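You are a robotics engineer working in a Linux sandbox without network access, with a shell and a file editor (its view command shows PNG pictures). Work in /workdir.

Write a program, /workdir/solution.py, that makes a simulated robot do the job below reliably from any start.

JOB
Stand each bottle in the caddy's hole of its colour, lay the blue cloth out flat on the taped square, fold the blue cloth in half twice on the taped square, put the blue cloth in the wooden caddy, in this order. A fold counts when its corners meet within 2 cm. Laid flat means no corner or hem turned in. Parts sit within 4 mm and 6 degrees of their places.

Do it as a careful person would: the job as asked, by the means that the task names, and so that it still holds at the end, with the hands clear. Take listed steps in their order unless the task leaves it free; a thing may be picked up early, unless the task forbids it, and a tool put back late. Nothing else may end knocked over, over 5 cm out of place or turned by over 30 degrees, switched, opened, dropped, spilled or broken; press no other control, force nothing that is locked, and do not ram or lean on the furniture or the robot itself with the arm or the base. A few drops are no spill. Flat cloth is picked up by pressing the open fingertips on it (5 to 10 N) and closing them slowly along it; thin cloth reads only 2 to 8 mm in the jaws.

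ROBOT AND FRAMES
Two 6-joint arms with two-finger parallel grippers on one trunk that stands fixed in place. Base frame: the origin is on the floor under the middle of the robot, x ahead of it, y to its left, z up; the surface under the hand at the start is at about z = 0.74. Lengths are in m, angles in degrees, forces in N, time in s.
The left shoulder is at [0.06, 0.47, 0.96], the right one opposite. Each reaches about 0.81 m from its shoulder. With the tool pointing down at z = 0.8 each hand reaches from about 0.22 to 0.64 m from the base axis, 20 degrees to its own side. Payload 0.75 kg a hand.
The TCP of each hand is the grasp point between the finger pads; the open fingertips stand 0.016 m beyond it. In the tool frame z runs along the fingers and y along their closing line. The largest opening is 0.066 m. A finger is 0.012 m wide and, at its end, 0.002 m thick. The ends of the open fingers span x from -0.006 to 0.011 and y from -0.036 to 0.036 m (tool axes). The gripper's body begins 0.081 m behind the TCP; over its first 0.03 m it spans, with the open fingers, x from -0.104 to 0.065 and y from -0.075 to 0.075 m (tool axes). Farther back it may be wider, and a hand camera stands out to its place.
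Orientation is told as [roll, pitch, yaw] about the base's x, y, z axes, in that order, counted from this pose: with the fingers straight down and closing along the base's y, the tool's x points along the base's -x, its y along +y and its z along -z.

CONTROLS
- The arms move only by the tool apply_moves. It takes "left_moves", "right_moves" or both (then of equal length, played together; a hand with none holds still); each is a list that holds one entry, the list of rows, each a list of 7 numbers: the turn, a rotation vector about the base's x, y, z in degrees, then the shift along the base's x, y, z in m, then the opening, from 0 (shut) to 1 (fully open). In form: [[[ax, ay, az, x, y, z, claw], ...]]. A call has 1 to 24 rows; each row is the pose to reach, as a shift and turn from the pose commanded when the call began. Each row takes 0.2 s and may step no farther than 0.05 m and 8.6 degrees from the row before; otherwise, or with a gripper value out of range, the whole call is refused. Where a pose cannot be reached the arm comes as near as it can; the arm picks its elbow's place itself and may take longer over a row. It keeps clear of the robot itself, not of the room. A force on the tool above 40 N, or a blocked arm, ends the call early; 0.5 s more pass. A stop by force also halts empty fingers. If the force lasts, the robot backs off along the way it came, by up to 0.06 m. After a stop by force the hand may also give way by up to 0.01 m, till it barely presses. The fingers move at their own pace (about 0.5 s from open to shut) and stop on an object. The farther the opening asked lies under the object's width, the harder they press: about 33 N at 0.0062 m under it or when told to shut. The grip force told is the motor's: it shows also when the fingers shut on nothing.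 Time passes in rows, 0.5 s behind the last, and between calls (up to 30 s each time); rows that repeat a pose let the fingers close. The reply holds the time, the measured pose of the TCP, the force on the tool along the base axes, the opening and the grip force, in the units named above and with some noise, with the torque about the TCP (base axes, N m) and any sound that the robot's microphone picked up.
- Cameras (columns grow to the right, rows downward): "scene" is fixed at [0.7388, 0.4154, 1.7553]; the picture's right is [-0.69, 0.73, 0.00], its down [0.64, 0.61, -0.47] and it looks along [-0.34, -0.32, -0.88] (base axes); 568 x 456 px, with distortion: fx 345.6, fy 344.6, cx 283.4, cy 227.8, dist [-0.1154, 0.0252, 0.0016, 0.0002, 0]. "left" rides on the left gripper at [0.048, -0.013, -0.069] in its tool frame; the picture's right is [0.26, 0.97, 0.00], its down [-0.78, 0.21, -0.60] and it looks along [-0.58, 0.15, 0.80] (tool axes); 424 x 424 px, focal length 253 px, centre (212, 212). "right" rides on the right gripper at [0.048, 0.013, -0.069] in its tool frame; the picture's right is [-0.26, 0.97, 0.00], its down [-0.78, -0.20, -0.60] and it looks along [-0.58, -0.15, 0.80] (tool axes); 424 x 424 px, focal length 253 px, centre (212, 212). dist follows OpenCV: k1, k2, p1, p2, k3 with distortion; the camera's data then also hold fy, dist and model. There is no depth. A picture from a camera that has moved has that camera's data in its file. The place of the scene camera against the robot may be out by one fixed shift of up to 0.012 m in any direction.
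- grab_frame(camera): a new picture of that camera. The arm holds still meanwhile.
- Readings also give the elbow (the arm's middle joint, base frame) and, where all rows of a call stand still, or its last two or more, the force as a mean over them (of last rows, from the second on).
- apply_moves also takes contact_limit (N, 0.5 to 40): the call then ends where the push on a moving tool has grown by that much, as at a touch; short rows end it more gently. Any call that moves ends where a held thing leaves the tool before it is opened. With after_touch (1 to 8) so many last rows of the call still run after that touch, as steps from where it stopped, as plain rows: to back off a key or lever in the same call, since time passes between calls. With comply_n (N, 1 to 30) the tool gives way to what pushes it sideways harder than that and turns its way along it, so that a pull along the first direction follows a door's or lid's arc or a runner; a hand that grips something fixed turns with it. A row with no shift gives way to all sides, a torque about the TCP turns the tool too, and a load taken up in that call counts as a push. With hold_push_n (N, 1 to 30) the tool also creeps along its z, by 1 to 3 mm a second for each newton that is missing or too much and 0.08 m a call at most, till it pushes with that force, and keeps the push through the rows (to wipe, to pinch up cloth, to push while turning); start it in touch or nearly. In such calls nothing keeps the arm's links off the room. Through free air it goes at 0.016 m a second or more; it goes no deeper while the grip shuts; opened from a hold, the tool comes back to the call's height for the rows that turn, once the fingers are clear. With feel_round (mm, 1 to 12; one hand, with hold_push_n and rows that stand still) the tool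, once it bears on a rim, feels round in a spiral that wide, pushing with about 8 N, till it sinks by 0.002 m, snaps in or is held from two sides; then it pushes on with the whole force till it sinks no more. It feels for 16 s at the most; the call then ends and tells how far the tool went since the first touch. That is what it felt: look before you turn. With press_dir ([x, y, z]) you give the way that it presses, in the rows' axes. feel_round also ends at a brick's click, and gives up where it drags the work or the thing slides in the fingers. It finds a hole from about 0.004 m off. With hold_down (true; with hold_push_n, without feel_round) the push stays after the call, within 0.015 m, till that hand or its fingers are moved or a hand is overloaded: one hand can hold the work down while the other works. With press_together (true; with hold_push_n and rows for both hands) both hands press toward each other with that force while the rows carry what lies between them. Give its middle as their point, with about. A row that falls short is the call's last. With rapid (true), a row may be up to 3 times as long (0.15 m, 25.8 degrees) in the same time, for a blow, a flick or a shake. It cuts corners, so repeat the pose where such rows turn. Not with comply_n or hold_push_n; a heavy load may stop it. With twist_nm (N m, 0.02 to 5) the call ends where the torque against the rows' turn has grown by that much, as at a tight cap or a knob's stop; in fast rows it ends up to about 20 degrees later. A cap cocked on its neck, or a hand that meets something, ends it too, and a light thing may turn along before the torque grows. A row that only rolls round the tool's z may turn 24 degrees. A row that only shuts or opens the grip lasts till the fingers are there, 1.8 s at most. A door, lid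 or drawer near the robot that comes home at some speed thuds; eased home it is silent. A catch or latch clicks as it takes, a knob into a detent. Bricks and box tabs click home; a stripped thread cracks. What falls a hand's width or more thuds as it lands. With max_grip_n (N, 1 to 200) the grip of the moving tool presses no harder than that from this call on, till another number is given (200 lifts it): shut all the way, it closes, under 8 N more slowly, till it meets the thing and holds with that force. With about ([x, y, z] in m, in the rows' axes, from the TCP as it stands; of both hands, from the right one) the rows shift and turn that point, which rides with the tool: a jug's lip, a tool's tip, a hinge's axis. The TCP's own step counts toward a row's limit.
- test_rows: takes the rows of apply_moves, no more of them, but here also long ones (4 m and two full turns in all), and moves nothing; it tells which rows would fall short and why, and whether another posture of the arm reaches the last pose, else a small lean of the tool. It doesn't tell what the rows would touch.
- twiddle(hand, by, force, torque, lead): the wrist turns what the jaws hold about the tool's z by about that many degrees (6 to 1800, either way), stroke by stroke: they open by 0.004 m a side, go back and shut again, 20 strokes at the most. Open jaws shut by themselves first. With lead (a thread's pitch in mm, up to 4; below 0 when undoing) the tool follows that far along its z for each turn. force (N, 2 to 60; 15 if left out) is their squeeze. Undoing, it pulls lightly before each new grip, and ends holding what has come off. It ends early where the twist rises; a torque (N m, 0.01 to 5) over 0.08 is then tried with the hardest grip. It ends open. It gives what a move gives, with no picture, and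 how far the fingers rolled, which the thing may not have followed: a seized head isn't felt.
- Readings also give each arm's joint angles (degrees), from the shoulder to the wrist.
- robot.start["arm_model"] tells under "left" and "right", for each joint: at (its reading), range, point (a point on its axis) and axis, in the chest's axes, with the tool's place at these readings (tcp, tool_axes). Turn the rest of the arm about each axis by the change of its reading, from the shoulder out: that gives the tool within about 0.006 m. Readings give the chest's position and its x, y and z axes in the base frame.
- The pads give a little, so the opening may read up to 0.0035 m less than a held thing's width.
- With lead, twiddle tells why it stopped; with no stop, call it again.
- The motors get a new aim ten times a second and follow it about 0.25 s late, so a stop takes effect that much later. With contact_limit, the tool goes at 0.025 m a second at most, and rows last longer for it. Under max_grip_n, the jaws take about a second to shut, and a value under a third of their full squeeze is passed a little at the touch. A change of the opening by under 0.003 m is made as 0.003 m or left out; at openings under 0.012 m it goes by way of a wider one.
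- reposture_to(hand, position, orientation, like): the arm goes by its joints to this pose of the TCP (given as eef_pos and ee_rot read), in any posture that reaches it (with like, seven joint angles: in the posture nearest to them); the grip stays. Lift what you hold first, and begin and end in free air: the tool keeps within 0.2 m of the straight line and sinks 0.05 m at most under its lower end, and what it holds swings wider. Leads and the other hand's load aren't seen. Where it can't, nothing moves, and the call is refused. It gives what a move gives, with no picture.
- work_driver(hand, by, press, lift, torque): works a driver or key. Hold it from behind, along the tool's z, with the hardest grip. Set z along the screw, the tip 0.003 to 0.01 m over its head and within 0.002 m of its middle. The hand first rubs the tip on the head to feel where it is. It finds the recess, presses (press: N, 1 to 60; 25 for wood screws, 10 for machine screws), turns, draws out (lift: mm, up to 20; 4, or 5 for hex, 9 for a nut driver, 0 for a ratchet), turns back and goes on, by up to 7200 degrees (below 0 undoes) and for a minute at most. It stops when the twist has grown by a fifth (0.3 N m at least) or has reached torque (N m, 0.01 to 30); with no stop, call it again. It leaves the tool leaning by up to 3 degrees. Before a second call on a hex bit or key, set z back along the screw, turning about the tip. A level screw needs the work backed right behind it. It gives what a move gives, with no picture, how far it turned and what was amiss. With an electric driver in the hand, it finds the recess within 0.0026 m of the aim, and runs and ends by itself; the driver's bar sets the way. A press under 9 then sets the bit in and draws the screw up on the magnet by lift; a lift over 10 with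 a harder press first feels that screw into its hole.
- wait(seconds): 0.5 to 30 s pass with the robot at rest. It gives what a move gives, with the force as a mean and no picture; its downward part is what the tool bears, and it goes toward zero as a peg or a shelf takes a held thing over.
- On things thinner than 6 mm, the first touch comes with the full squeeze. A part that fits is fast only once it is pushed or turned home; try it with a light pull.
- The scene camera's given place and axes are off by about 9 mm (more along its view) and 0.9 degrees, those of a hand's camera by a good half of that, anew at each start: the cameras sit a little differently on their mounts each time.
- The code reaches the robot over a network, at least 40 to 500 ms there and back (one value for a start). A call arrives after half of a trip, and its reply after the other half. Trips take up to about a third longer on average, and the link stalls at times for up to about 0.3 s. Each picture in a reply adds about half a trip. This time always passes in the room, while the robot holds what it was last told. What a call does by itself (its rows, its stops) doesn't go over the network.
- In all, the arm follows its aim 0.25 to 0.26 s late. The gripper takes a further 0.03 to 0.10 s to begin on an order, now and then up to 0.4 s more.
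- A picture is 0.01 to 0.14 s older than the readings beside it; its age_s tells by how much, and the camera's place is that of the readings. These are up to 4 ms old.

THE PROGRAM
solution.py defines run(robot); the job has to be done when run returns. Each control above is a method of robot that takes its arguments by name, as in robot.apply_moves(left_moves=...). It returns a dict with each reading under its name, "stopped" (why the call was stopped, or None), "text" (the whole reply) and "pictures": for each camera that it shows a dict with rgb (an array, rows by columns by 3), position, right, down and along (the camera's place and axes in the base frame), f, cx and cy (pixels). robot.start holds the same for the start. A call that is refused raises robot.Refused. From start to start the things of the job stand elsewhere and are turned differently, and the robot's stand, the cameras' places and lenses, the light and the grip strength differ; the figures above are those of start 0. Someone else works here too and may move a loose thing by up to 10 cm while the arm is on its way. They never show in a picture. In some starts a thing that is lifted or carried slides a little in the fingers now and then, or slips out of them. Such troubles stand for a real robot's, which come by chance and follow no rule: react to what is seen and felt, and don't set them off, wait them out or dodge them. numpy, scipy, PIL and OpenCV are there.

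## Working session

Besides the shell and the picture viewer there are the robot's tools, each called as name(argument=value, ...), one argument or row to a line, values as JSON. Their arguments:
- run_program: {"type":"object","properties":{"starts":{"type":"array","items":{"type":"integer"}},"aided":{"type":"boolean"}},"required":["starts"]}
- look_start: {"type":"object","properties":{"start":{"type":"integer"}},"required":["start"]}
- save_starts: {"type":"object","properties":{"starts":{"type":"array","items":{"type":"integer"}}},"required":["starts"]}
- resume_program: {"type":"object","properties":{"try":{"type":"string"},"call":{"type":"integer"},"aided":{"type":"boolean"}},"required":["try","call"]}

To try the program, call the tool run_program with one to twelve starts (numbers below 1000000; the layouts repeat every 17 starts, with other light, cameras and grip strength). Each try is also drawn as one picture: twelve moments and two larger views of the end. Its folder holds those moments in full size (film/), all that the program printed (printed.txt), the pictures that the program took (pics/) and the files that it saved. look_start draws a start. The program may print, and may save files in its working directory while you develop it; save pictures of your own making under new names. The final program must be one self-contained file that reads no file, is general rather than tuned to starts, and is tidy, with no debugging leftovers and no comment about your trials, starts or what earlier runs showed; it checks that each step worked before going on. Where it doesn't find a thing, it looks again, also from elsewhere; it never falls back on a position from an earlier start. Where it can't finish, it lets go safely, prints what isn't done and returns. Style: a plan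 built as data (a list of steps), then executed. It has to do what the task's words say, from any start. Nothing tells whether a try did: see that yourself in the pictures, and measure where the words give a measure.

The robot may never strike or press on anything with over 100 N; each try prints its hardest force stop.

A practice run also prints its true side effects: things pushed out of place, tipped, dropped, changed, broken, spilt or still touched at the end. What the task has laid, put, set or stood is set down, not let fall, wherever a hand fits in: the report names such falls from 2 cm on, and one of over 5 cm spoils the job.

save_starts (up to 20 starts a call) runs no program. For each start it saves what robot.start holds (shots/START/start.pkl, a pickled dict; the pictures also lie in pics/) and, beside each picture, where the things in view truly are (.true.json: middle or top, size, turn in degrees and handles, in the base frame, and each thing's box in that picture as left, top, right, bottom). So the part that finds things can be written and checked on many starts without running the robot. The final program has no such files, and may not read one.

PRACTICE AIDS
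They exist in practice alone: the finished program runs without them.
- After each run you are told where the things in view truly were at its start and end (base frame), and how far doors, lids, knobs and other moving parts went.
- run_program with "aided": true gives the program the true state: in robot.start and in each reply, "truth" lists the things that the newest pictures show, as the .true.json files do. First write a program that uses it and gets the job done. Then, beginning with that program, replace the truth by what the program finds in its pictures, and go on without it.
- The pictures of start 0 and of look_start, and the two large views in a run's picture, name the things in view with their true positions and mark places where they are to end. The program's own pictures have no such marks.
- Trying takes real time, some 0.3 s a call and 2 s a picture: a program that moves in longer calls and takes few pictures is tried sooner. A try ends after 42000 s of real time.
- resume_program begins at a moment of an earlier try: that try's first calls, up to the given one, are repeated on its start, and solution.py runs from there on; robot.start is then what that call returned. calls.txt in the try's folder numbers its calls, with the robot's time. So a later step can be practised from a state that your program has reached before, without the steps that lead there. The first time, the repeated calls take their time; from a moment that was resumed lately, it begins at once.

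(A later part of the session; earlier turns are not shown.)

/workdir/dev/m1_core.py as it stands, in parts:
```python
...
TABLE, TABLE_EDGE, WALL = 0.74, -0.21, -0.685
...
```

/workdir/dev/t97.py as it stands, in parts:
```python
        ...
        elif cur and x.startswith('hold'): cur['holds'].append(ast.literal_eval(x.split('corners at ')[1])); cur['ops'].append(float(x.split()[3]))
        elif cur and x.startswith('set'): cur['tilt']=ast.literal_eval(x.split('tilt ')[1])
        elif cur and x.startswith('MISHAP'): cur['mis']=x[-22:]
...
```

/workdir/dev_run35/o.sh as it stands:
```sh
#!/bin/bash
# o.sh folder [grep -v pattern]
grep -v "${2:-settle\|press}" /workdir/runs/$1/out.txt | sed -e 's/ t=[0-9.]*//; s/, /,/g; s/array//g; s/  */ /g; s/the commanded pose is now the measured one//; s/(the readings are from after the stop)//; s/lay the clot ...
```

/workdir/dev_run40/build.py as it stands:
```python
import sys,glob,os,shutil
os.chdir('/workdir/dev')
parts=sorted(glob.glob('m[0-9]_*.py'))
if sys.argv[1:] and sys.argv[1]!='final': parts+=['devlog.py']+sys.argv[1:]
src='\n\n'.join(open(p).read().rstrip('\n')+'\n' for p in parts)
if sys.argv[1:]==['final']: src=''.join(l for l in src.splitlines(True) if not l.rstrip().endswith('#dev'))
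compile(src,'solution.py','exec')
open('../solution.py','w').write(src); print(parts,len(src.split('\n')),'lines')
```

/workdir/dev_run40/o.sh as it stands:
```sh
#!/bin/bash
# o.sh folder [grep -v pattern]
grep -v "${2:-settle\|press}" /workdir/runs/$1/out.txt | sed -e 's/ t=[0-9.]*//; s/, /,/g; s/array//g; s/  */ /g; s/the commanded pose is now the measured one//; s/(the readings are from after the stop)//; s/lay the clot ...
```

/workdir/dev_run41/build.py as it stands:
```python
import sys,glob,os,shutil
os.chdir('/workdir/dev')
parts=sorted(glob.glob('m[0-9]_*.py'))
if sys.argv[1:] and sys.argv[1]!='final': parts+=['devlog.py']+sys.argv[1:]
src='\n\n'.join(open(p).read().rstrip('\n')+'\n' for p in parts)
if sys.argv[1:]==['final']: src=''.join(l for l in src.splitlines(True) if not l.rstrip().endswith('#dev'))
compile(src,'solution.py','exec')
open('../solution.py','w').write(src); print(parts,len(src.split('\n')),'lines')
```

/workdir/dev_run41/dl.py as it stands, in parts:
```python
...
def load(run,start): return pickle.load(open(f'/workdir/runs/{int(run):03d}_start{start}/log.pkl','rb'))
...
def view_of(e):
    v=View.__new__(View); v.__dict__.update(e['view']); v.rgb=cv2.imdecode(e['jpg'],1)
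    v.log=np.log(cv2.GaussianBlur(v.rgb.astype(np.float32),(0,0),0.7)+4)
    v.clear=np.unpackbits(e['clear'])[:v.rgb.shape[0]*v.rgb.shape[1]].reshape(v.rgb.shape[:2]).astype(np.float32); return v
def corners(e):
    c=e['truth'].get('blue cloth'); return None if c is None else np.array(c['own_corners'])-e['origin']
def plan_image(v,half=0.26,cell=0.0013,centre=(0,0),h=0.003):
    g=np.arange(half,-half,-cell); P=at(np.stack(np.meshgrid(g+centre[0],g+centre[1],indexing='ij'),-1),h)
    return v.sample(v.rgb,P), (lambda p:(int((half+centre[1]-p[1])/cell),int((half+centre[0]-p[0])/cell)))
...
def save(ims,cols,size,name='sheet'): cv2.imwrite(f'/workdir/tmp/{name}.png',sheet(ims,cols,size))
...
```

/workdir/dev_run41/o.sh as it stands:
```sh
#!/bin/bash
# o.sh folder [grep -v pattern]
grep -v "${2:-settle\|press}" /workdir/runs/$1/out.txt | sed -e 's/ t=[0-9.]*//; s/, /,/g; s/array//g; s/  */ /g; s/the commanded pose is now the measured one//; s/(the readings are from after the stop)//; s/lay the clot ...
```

```bash
cd /workdir/dev; sed -i "s/x.startswith('set')/x.startswith('set [')/" t97.py; python3 t97.py 35 41 | grep -v "^90 " | cut -c1-170
```

```text
76 164 0.56 -> 0.86 op [2.1, 3.0] near [13, 32] [3, 0] tilt [-15, -13] ([225, 275], [4, 7, 4, 6]) 
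78 555 0.51 -> 0.61 op [2.5, 1.4] near [44, 42] [3, 2] tilt [-13, -19] ([266, 229], [46, 91, 19, 14]) 
78 582 0.61 -> 0.83 op [2.2, 2.4] near [22, 36] [3, 2] tilt [-10, -18] ([224, 275], [24, 18, 4, 8]) 
78 608 0.83 -> 0.79 op [1.8, 10.4] near [16, 40] [3, 2] tilt [-13, -17] ([209, 274], [24, 6, 6, 5]) 
79 473 0.66 -> 0.93 op [1.9, 2.4] near [48, 23] [1, 2] tilt [-2, -1] ([276, 254], [11, 7, 50, 8]) 
79 528 0.94 -> 0.8 op [2.4, 1.9] near [37, 19] [0, 3] tilt [1, -2] ([252, 252], [4, 17, 30, 19]) 
79 578 0.94 -> 0.79 op [2.2, 1.9] near [36, 17] [0, 3] tilt [1, -3] ([240, 251], [2, 7, 22, 18]) 
80 353 0.45 -> 0.47 op [2.0, 2.3] near [46, 22] [0, 1] tilt [-15, -17] ([165, 344], [4, 105, 95, 13]) 
80 428 0.57 -> 0.92 op [2.3, 2.0] near [30, 49] [0, 3] tilt [-11, -11] ([254, 275], [4, 47, 4, 10]) 
80 762 0.64 -> 0.93 op [2.0, 1.6] near [24, 52] [0, 1] tilt [-11, -11] ([256, 272], [9, 45, 6, 11]) 
81 163 0.51 -> 0.83 op [2.3, 3.0] near [41, 20] [0, 1] tilt [-18, -12] ([226, 277], [6, 15, 18, 7]) 
82 179 0.44 -> 0.45 op [3.0, 2.4] near [28, 40] [0, 1] tilt [-13, -21] ([219, 242], [21, 3, 42, 125]) 
82 297 0.49 -> 0.75 op [12.2, 2.4] near [38, 14] [0, 3] tilt [-16, -22] ([247, 273], [8, 90, 43, 6]) 
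82 448 0.94 -> 0.85 op [2.4, 2.4] near [32, 9] [0, 1] tilt [-15, -18] ([223, 274], [5, 4, 8, 7]) 
84 457 0.46 -> 0.88 op [1.9, 2.5] near [14, 36] [3, 2] tilt [-15, -12] ([266, 269], [48, 10, 26, 4]) 
85 567 0.57 -> 0.85 op [2.3, 2.0] near [36, 30] [3, 0] tilt [-11, -14] ([241, 255], [3, 8, 4, 3]) 
85 703 0.5 -> 0.85 op [2.3, 2.2] near [28, 31] [3, 1] tilt [-15, -9] ([241, 256], [5, 9, 8, 5]) 
86 586 0.52 -> 0.85 op [1.8, 2.1] near [37, 24] [3, 0] tilt [-11, -13] ([245, 253], [3, 8, 11, 5]) 
86 610 0.85 -> 0.85 op [2.1, 2.1] near [46, 26] [2, 1] tilt [-11, -16] ([242, 254], [7, 9, 3, 14]) 
87 219 0.5 -> 0.55 op [2.3, 1.7] near [32, 12] [2, 1] tilt [-16, -16] ([225, 249], [3, 5, 36, 93]) 
88 514 0.81 -> 0.82 op [2.1, 2.1] near [22, 34] [3, 2] tilt [-14, -17] ([237, 272], [12, 23, 17, 19]) 
89 371 0.54 -> 0.83 op [2.2, 2.2] near [26, 21] [2, 0] tilt [-14, -7] ([242, 256], [6, 5, 17, 15]) 
89 593 0.47 -> 0.52 op [2.2, 2.4] near [10, 24] [3, 1] tilt [-8, -13] ([210, 256], [58, 3, 10, 104]) 
91 338 0.6 -> 0.77 op [2.1, 2.3] near [20, 46] [0, 3] tilt [-13, -11] ([274, 217], [8, 36, 5, 24]) 
92 330 0.97 -> 0.85 op [2.2, 2.0] near [35, 24] [2, 1] tilt [-10, -15] ([242, 254], [6, 6, 7, 6]) 
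94 448 0.46 -> 0.41 op [2.4, 2.1] near [16, 41] [3, 0] tilt [-16, -14] ([197, 301], [3, 106, 110, 5]) 
95 274 0.9 -> 0.87 op [1.9, 2.6] near [38, 31] [1, 0] tilt [-16, -11] ([254, 273], [16, 26, 30, 5]) 
96 234 0.7 -> 0.82 op [2.4, 2.4] near [29, 35] [3, 2] tilt [-4, -6] ([248, 270], [2, 4, 45, 11]) 
96 261 0.82 -> 0.92 op [2.2, 2.4] near [32, 27] [0, 1] tilt [-3, -5] ([256, 273], [6, 53, 8, 7]) 
96 285 0.92 -> 0.85 op [2.4, 2.3] near [28, 35] [3, 2] tilt [-3, -4] ([223, 274], [6, 6, 10, 5]) 
96 308 0.85 -> 0.77 op [2.0, 2.3] near [45, 27] [0, 1] tilt [-4, -5] ([232, 269], [15, 32, 2, 37]) 
97 229 0.49 -> 0.48 op [2.7, 2.1] near [33, 29] [2, 1] tilt [-10, -10] ([189, 345], [5, 122, 114, 4]) 
98 463 0.49 -> 0.51 op [2.2, 2.2] near [77, 96] [3, 2] tilt [-16, -18] ([141, 290], [20, 18, 9, 19]) 
98 487 0.51 -> 0.46 op [1.8, 2.2] near [34, 20] [0, 2] tilt [-13, -15] ([145, 270], [20, 13, 11, 37]) 
98 507 0.46 -> 0.45 op [2.5, 3.2] near [31, 36] [0, 2] tilt [-13, -17] ([144, 267], [23, 6, 4, 45]) 
98 528 0.45 -> 0.45 op [2.9, 2.5] near [51, 99] [3, 1] tilt [-18, -19] ([135, 279], [15, 12, 12, 17]) 
99 337 0.61 -> 0.84 op [2.4, 1.8] near [29, 38] [1, 0] tilt [-14, -18] ([225, 277], [19, 9, 8, 4]) 
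99 359 0.84 -> 0.84 op [2.8, 2.2] near [36, 35] [1, 0] tilt [-14, -20] ([225, 276], [21, 11, 8, 4]) 
99 385 0.84 -> 0.83 op [2.0, 1.8] near [40, 35] [2, 3] tilt [-14, -17] ([223, 276], [4, 28, 2, 6]) 
122 good 65 tilts [-18.65 -14.    -8.  ]
[(79, 0.94, [[-1.0, -34.0], [-5.0, 47.0]]), (79, 0.95, [[-2.0, -51.0], [-0.0, 52.0]])]
```

```bash
cd /workdir/dev; cat > t98.py <<'E'
from dl import *
# zoomed survey pictures after given calls: run:start:n
ims=[]
for a in sys.argv[1:]:
    r,s,n=a.split(':'); L=load(r,s)
    before=[e for e in L if e['tag']=='surveyl' and e['n']<=int(n)][-1]; e=next(e for e in L if e['tag']=='surveyl' and e['n']>int(n))
    v=view_of(e); im,px=plan_image(v,0.17,0.0008); im=np.ascontiguousarray(im[...,::-1]).astype(float)
    g=im[...,0]-cv2.GaussianBlur(im[...,0],(0,0),12); im=np.clip(im+2.5*g[...,None],0,255).astype(np.uint8)
    for i,p in enumerate(corners(e)): cv2.circle(im,px(p),3,(0,0,255),1); cv2.putText(im,f'{(p[2]-TABLE)*1000:.0f}',px(p+[0.004,-0.004,0]),0,0.5,(0,255,255),1)
    cv2.putText(im,f'{s} {n}',(4,22),0,0.7,(0,0,255),2); ims.append(im)
save(ims,4,440)
E
python3 t98.py 35:76:164 35:81:163 35:82:448 35:85:567 35:86:586 41:92:330 41:99:337 41:99:359 41:99:385 41:89:371 41:88:514 41:96:285; for a in 035_start76:164 035_start81:163 035_start82:448 035_start85:567 035_start86:586 041_start92:330 041_start99:337 041_start99:359 041_start99:385 041_start89:371 041_start88:514 041_start96:285; do ./o.sh ${a%:*} | grep "^\[${a#*:}\] SPREAD" | cut -c1-120; done
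```

```text
[164] SPREAD 35 bite 0.028 sense -1 force 7.0 [([-0.022,-0.044]),([ 0.103,-0.195])]
[163] SPREAD 35 bite 0.028 sense 1 force 7.0 [([-0.105,-0.06 ]),([ 0.083,-0.099])]
[448] SPREAD 35 bite 0.028 sense -1 force 7.0 [([-0.118, 0.107]),([-0.105,-0.096])]
[567] SPREAD 35 bite 0.028 sense -1 force 7.0 [([0.055,0.227]),([-0.041, 0.086])]
[586] SPREAD 35 bite 0.028 sense -1 force 7.0 [([0.083,0.224]),([-0.023, 0.115])]
[330] SPREAD 35 bite 0.028 sense -1 force 7.0 [([-0.169, 0.077]),([-0.154,-0.099])]
[337] SPREAD 35 bite 0.028 sense -1 force 7.0 [([-0.066, 0.031]),([ 0.014,-0.153])]
[359] SPREAD 35 bite 0.028 sense 1 force 7.0 [([0.093,0.112]),([ 0.089,-0.082])]
[385] SPREAD 35 bite 0.028 sense -1 force 7.0 [([-0.087, 0.119]),([-0.096,-0.082])]
[371] SPREAD 35 bite 0.028 sense -1 force 7.0 [([-0.027, 0.024]),([-0.008,-0.157])]
[514] SPREAD 35 bite 0.028 sense -1 force 7.0 [([-0.012, 0.151]),([-0.079,-0.032])]
[285] SPREAD 35 bite 0.028 sense -1 force 7.0 [([-0.119, 0.099]),([-0.108,-0.097])]
```

View /workdir/tmp/sheet.png

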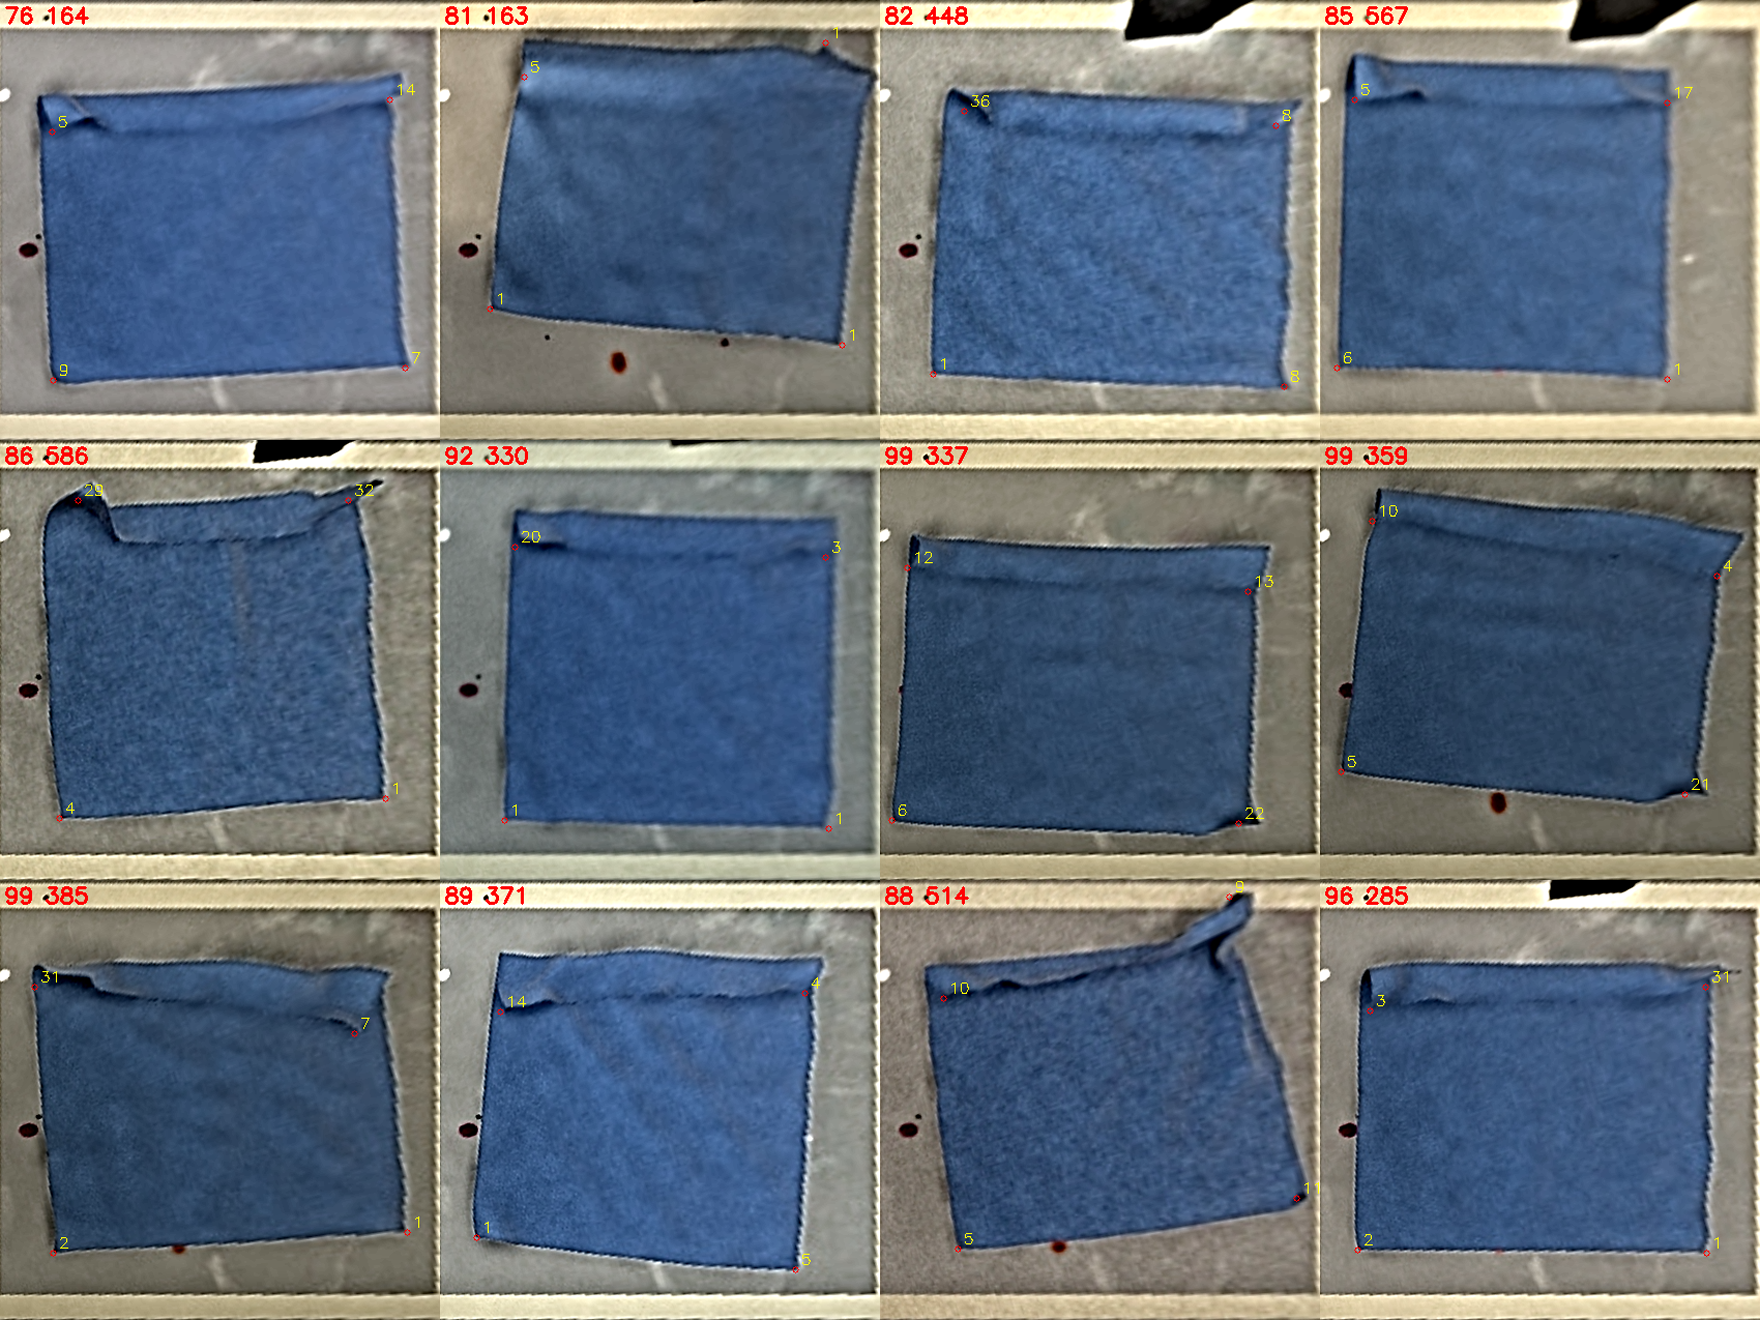

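```bash
cd /workdir/dev && wc -l m*.py devlog.py e17.py build.py && cat e17.py && cat devlog.py
```

```text
   726 m1_core.py
   329 m2_see_bottles.py
   138 m3_see_cloth.py
   273 m4_bottles.py
   652 m5_cloth.py
    67 m6_plan.py
    80 mock.py
   137 devlog.py
    23 e17.py
     8 build.py
  2433 total
@harness
def run(robot):
    t0 = time.time()
    TUNE.update(pics=True, loose=0.014, ridge=[0, 0, 1], low=[0.010, 0.015], tent=[0.05, 0.058], unlean=[16, 24])
    rig, mishaps = Rig(robot), (Trouble, robot.Refused)
    plan, rng = make_plan(rig), np.random.default_rng(START)
    bottles, cloth = plan[1].is_done.__self__, plan[2].is_done.__self__
    limit = 7400
    left = lambda: limit - (time.time() - t0)
    if execute(plan[:2], mishaps, lambda: left() > 0):
        return
    while left() > 900:
        if execute([plan[2]], mishaps, lambda: left() > 500):
            break
        if execute([plan[3]._replace(builds_on_last=False, tries=2, act=lambda: cloth.fold_once() if cloth.is_laid_out() else None)], mishaps, lambda: left() > -300):
            continue
        execute([plan[4]._replace(builds_on_last=False, tries=4, act=lambda: cloth.fold_twice() if cloth.is_halved() else None)], mishaps, lambda: left() > -600)
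        if cloth.is_quartered() and (left() < 2400 or max(spread_of()) <= 20 and rng.random() < 0.3 or os.environ.get("V")):
            execute([plan[5]._replace(builds_on_last=False, tries=2, act=lambda: cloth.stow() if cloth.is_quartered() else None)], mishaps, lambda: left() > -700)
        say("AGAIN")
        if os.environ.get("V"):
            break
    rig.rest()
# ---------------------------------------------------------------- development harness (not in the final program)
import os, pickle, re, time, traceback
np.set_printoptions(suppress=True, linewidth=200, precision=4)
START = int((re.findall(r"start(\d+)", os.getcwd()) or [0])[-1])
OUT = open("out.txt", "w") if "runs" in os.getcwd() else None
SPY = None
TUNE = dict(pics=False, loose=0.0, hem_forces=[7.0], path=['CURVED'], low=[0.01], tent=[0.05], aside=[0.0], shift=[0.0], stretch=[0.002])

def close_up(cloth, corner, tag):
    hand, yaw = ("left", -45) if tag == "corner" else ("right", -100)
    cloth.rig.move(leg(**{hand: to(at(corner + 0.012 * along(yaw), 0.09), tool(yaw), 1.0)}), leg(**{hand: to()}))
    cloth.rig.look(hand, tag)

def say(*a):
    print(f"[{SPY.n} t={SPY.t}]" if SPY else "", *a, file=OUT, flush=True)

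class Spy:
    def __init__(self, robot):
        global SPY
        SPY = self
        self.robot, self.start, self.Refused = robot, robot.start, robot.Refused
        self.n, self.t, self.truth, self.log, self.calls, self.tag = 0, 0, robot.start.get("truth"), [], [], ""
        self.last, self.origin, self.known, self.rig = robot.start, np.array([0.432, 0, 0]), {}, None
        self.note(robot.start)
    def note(self, r):
        if "left_eef_pos" in r: self.last, self.t = r, r["t"]
        for x in r.get("truth") or []:
            self.known[x["name"] + (" top" if "top" in x else "")] = x
            if x["name"] == "taped square": self.origin = np.array([*x["top"][:2], 0])
    def __getattr__(self, name):
        def call(**k):
            r = getattr(self.robot, name)(**k)
            self.n += 1
            self.note(r)
            self.calls.append((name, k, {a: b for a, b in r.items() if a != "pictures"}))
            if r.get("stopped"): say("STOPPED", r["stopped"])
            extra = [l for l in r.get("text", "").split("\n") if name != "grab_frame" and l and not l.startswith(("t:", "left_", "right_", "chest", "left joints", "right joints"))]
            if extra: say("   ", extra)
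            return r
        return call
    def cloth(self):
        c = self.known.get("blue cloth")
        return None if c is None else np.array(c["own_corners"]) - self.origin
    def save(self):
        pickle.dump(self.log, open("log.pkl", "wb"))
        pickle.dump(dict(start=self.start, calls=self.calls), open("calls.pkl", "wb"))

_look = Rig.look
def logged_look(self, camera, tag=""):
    view = _look(self, camera)
    if SPY:
        SPY.rig = self
        state = {k: v for k, v in view.__dict__.items() if k in ("p", "R", "focal", "centre", "lens", "tool")}
        SPY.log.append(dict(n=SPY.n, t=SPY.t, cam=camera, tag=tag or SPY.tag, jpg=cv2.imencode(".jpg", view.rgb, [cv2.IMWRITE_JPEG_QUALITY, 96, cv2.IMWRITE_JPEG_SAMPLING_FACTOR, cv2.IMWRITE_JPEG_SAMPLING_FACTOR_444])[1], view=state, clear=np.packbits(view.clear > 0.5),
                            truth=dict(SPY.known), origin=SPY.origin, hands={h: (*a.pose(), a.opening) for h, a in self.arms.items()},
                            cal=(self.calibration.errors, self.calibration.evidence, self.calibration.information.astype(np.float64), self.calibration.rough_stand)))
    return view
Rig.look = logged_look

def show(rig, tag, *hands):
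    for h in hands or HANDS:
        a = rig.arms[h]; p, R = a.pose()
        say(tag, h, "p", p, "miss mm", np.round((p - a.aim[0]) * 1000, 1), "deg", round(turn_between(R, a.aim[1]), 1), "F", a.force, "op", a.opening)

def truth_of(colour, place):
    x = SPY.known.get(colour + " squeeze bottle")
    return None if x is None or place is None else (np.round((place - (np.array(x["centre"]) - SPY.origin)[:2]) * 1000, 1).tolist(), round(x["centre"][2] - 0.794, 4), x["tilt"])

def report_bottles(b):
    c = SPY.known.get("wooden caddy")
    say("BOTTLES caddy", np.round(b.caddy.middle, 4), round(b.caddy.yaw, 1), "".join(k[0] for k in b.caddy.colours), "true", c and np.array(c["centre"]) - SPY.origin - [0.0825, 0, 0], "stood", {k: truth_of(k, b.caddy.hole(k)) for k in b.stood}, "loose", {k: truth_of(k, p) for k, p in b.loose.items()})

def cloth_mm():
    C = SPY.cloth()
    return None if C is None else np.round((C - at([0, 0])) * 1000).astype(int).tolist()

def report_cloth(o):
    SPY.log[-1]["tag"], SPY.log[-2]["tag"] = "surveyr", "surveyl"
    say("SURVEY open", SPY.known.get("blue cloth", {}).get("lies_open"), cloth_mm(), "area", round(o.area / 0.265 ** 2, 2), o.found and [np.round(np.array(x) * k).astype(int).tolist() for x, k in zip((o.sides, o.skew, o.gaps), (1000, 1, 1000))])

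def report_corners(o, views, flaws):
    C, out = SPY.cloth(), []
    for k in range(4):
        apex, outward = o.apex(k)
        i = int(np.argmin(np.linalg.norm(C[:, :2] - o.box[k], axis=1))) if C is not None else 0
        out.append(dict(flaw=round(flaws[k] * 1000), blunt=round(-o.depth(apex) * 1000), **({} if C is None else dict(back=round(float((apex - C[i, :2]) @ outward) * 1000), z=round((C[i, 2] - TABLE) * 1000)))))
    say("CORNERS", *(tuple(x.values()) for x in out))

def report_hold(pinch):
    C = SPY.cloth()
    say("   hold", pinch.hand, "op", round(pinch.arm.opening * 1000, 1), "grip", pinch.arm.grip, "corners at", None if C is None else np.round(np.linalg.norm(C - pinch.arm.pose()[0], axis=1) * 1000).astype(int).tolist())

def harness(body):
    def run(robot):
        spy = Spy(robot)
        t = time.time()
        try:
            body(spy)
        except Exception:
            say(traceback.format_exc()); print("EXCEPTION")
        finally:
            say("real seconds", round(time.time() - t)); spy.save()
    return run

def resumed(robot, folder, call):
    """A rig and its parts as they were at that call of an earlier try."""
    old = pickle.load(open(f"/workdir/runs/{folder}/calls.pkl", "rb"))
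    log = [e for e in pickle.load(open(f"/workdir/runs/{folder}/log.pkl", "rb")) if e["n"] <= call]
    robot.start = old["start"]
    robot.known, robot.origin = dict(log[-1]["truth"]), log[-1]["origin"]
    rig = Rig(robot)
    cache = f"/workdir/tmp/cal_{folder}.pkl"
    cal = log[-1].get("cal") or (pickle.load(open(cache, "rb")) if os.path.exists(cache) else None)
    c = rig.calibration
    rig.square_found = True
    if cal:
        c.errors, c.evidence, c.information, c.rough_stand = cal
    else:
        c.rough_stand = np.r_[-robot.origin[:2], 0]
        for hand, arm in rig.arms.items():
            rig.calibrate_mount(arm, View(old["start"]["pictures"][hand]))
    reply = robot.wait(seconds=0.5)
    for arm in rig.arms.values():
        arm.read(reply); arm.resume(); arm.claw = min(1.0, arm.opening / JAW)
        if cal: arm.mount_known, arm.calibrations = True, 3
    if not cal:
        rig.get_bearings()
        pickle.dump((c.errors, c.evidence, c.information, c.rough_stand), open(cache, "wb"))
    bottles = Bottles(rig)
    bottles.caddy = Caddy((np.array(robot.known["wooden caddy"]["centre"]) - robot.origin)[:2] - [0.0825, 0], 0.0, ["black", "teal", "violet", "white"])
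    bottles.stood = set(COLOURS)
    return rig, bottles, Cloth(rig, bottles)

def spread_of(C=None):
    C = SPY.cloth() if C is None else C
    D = cdist(C, C) * 1000
    return np.round(D[np.triu_indices(4, 1)]).astype(int).tolist()
```

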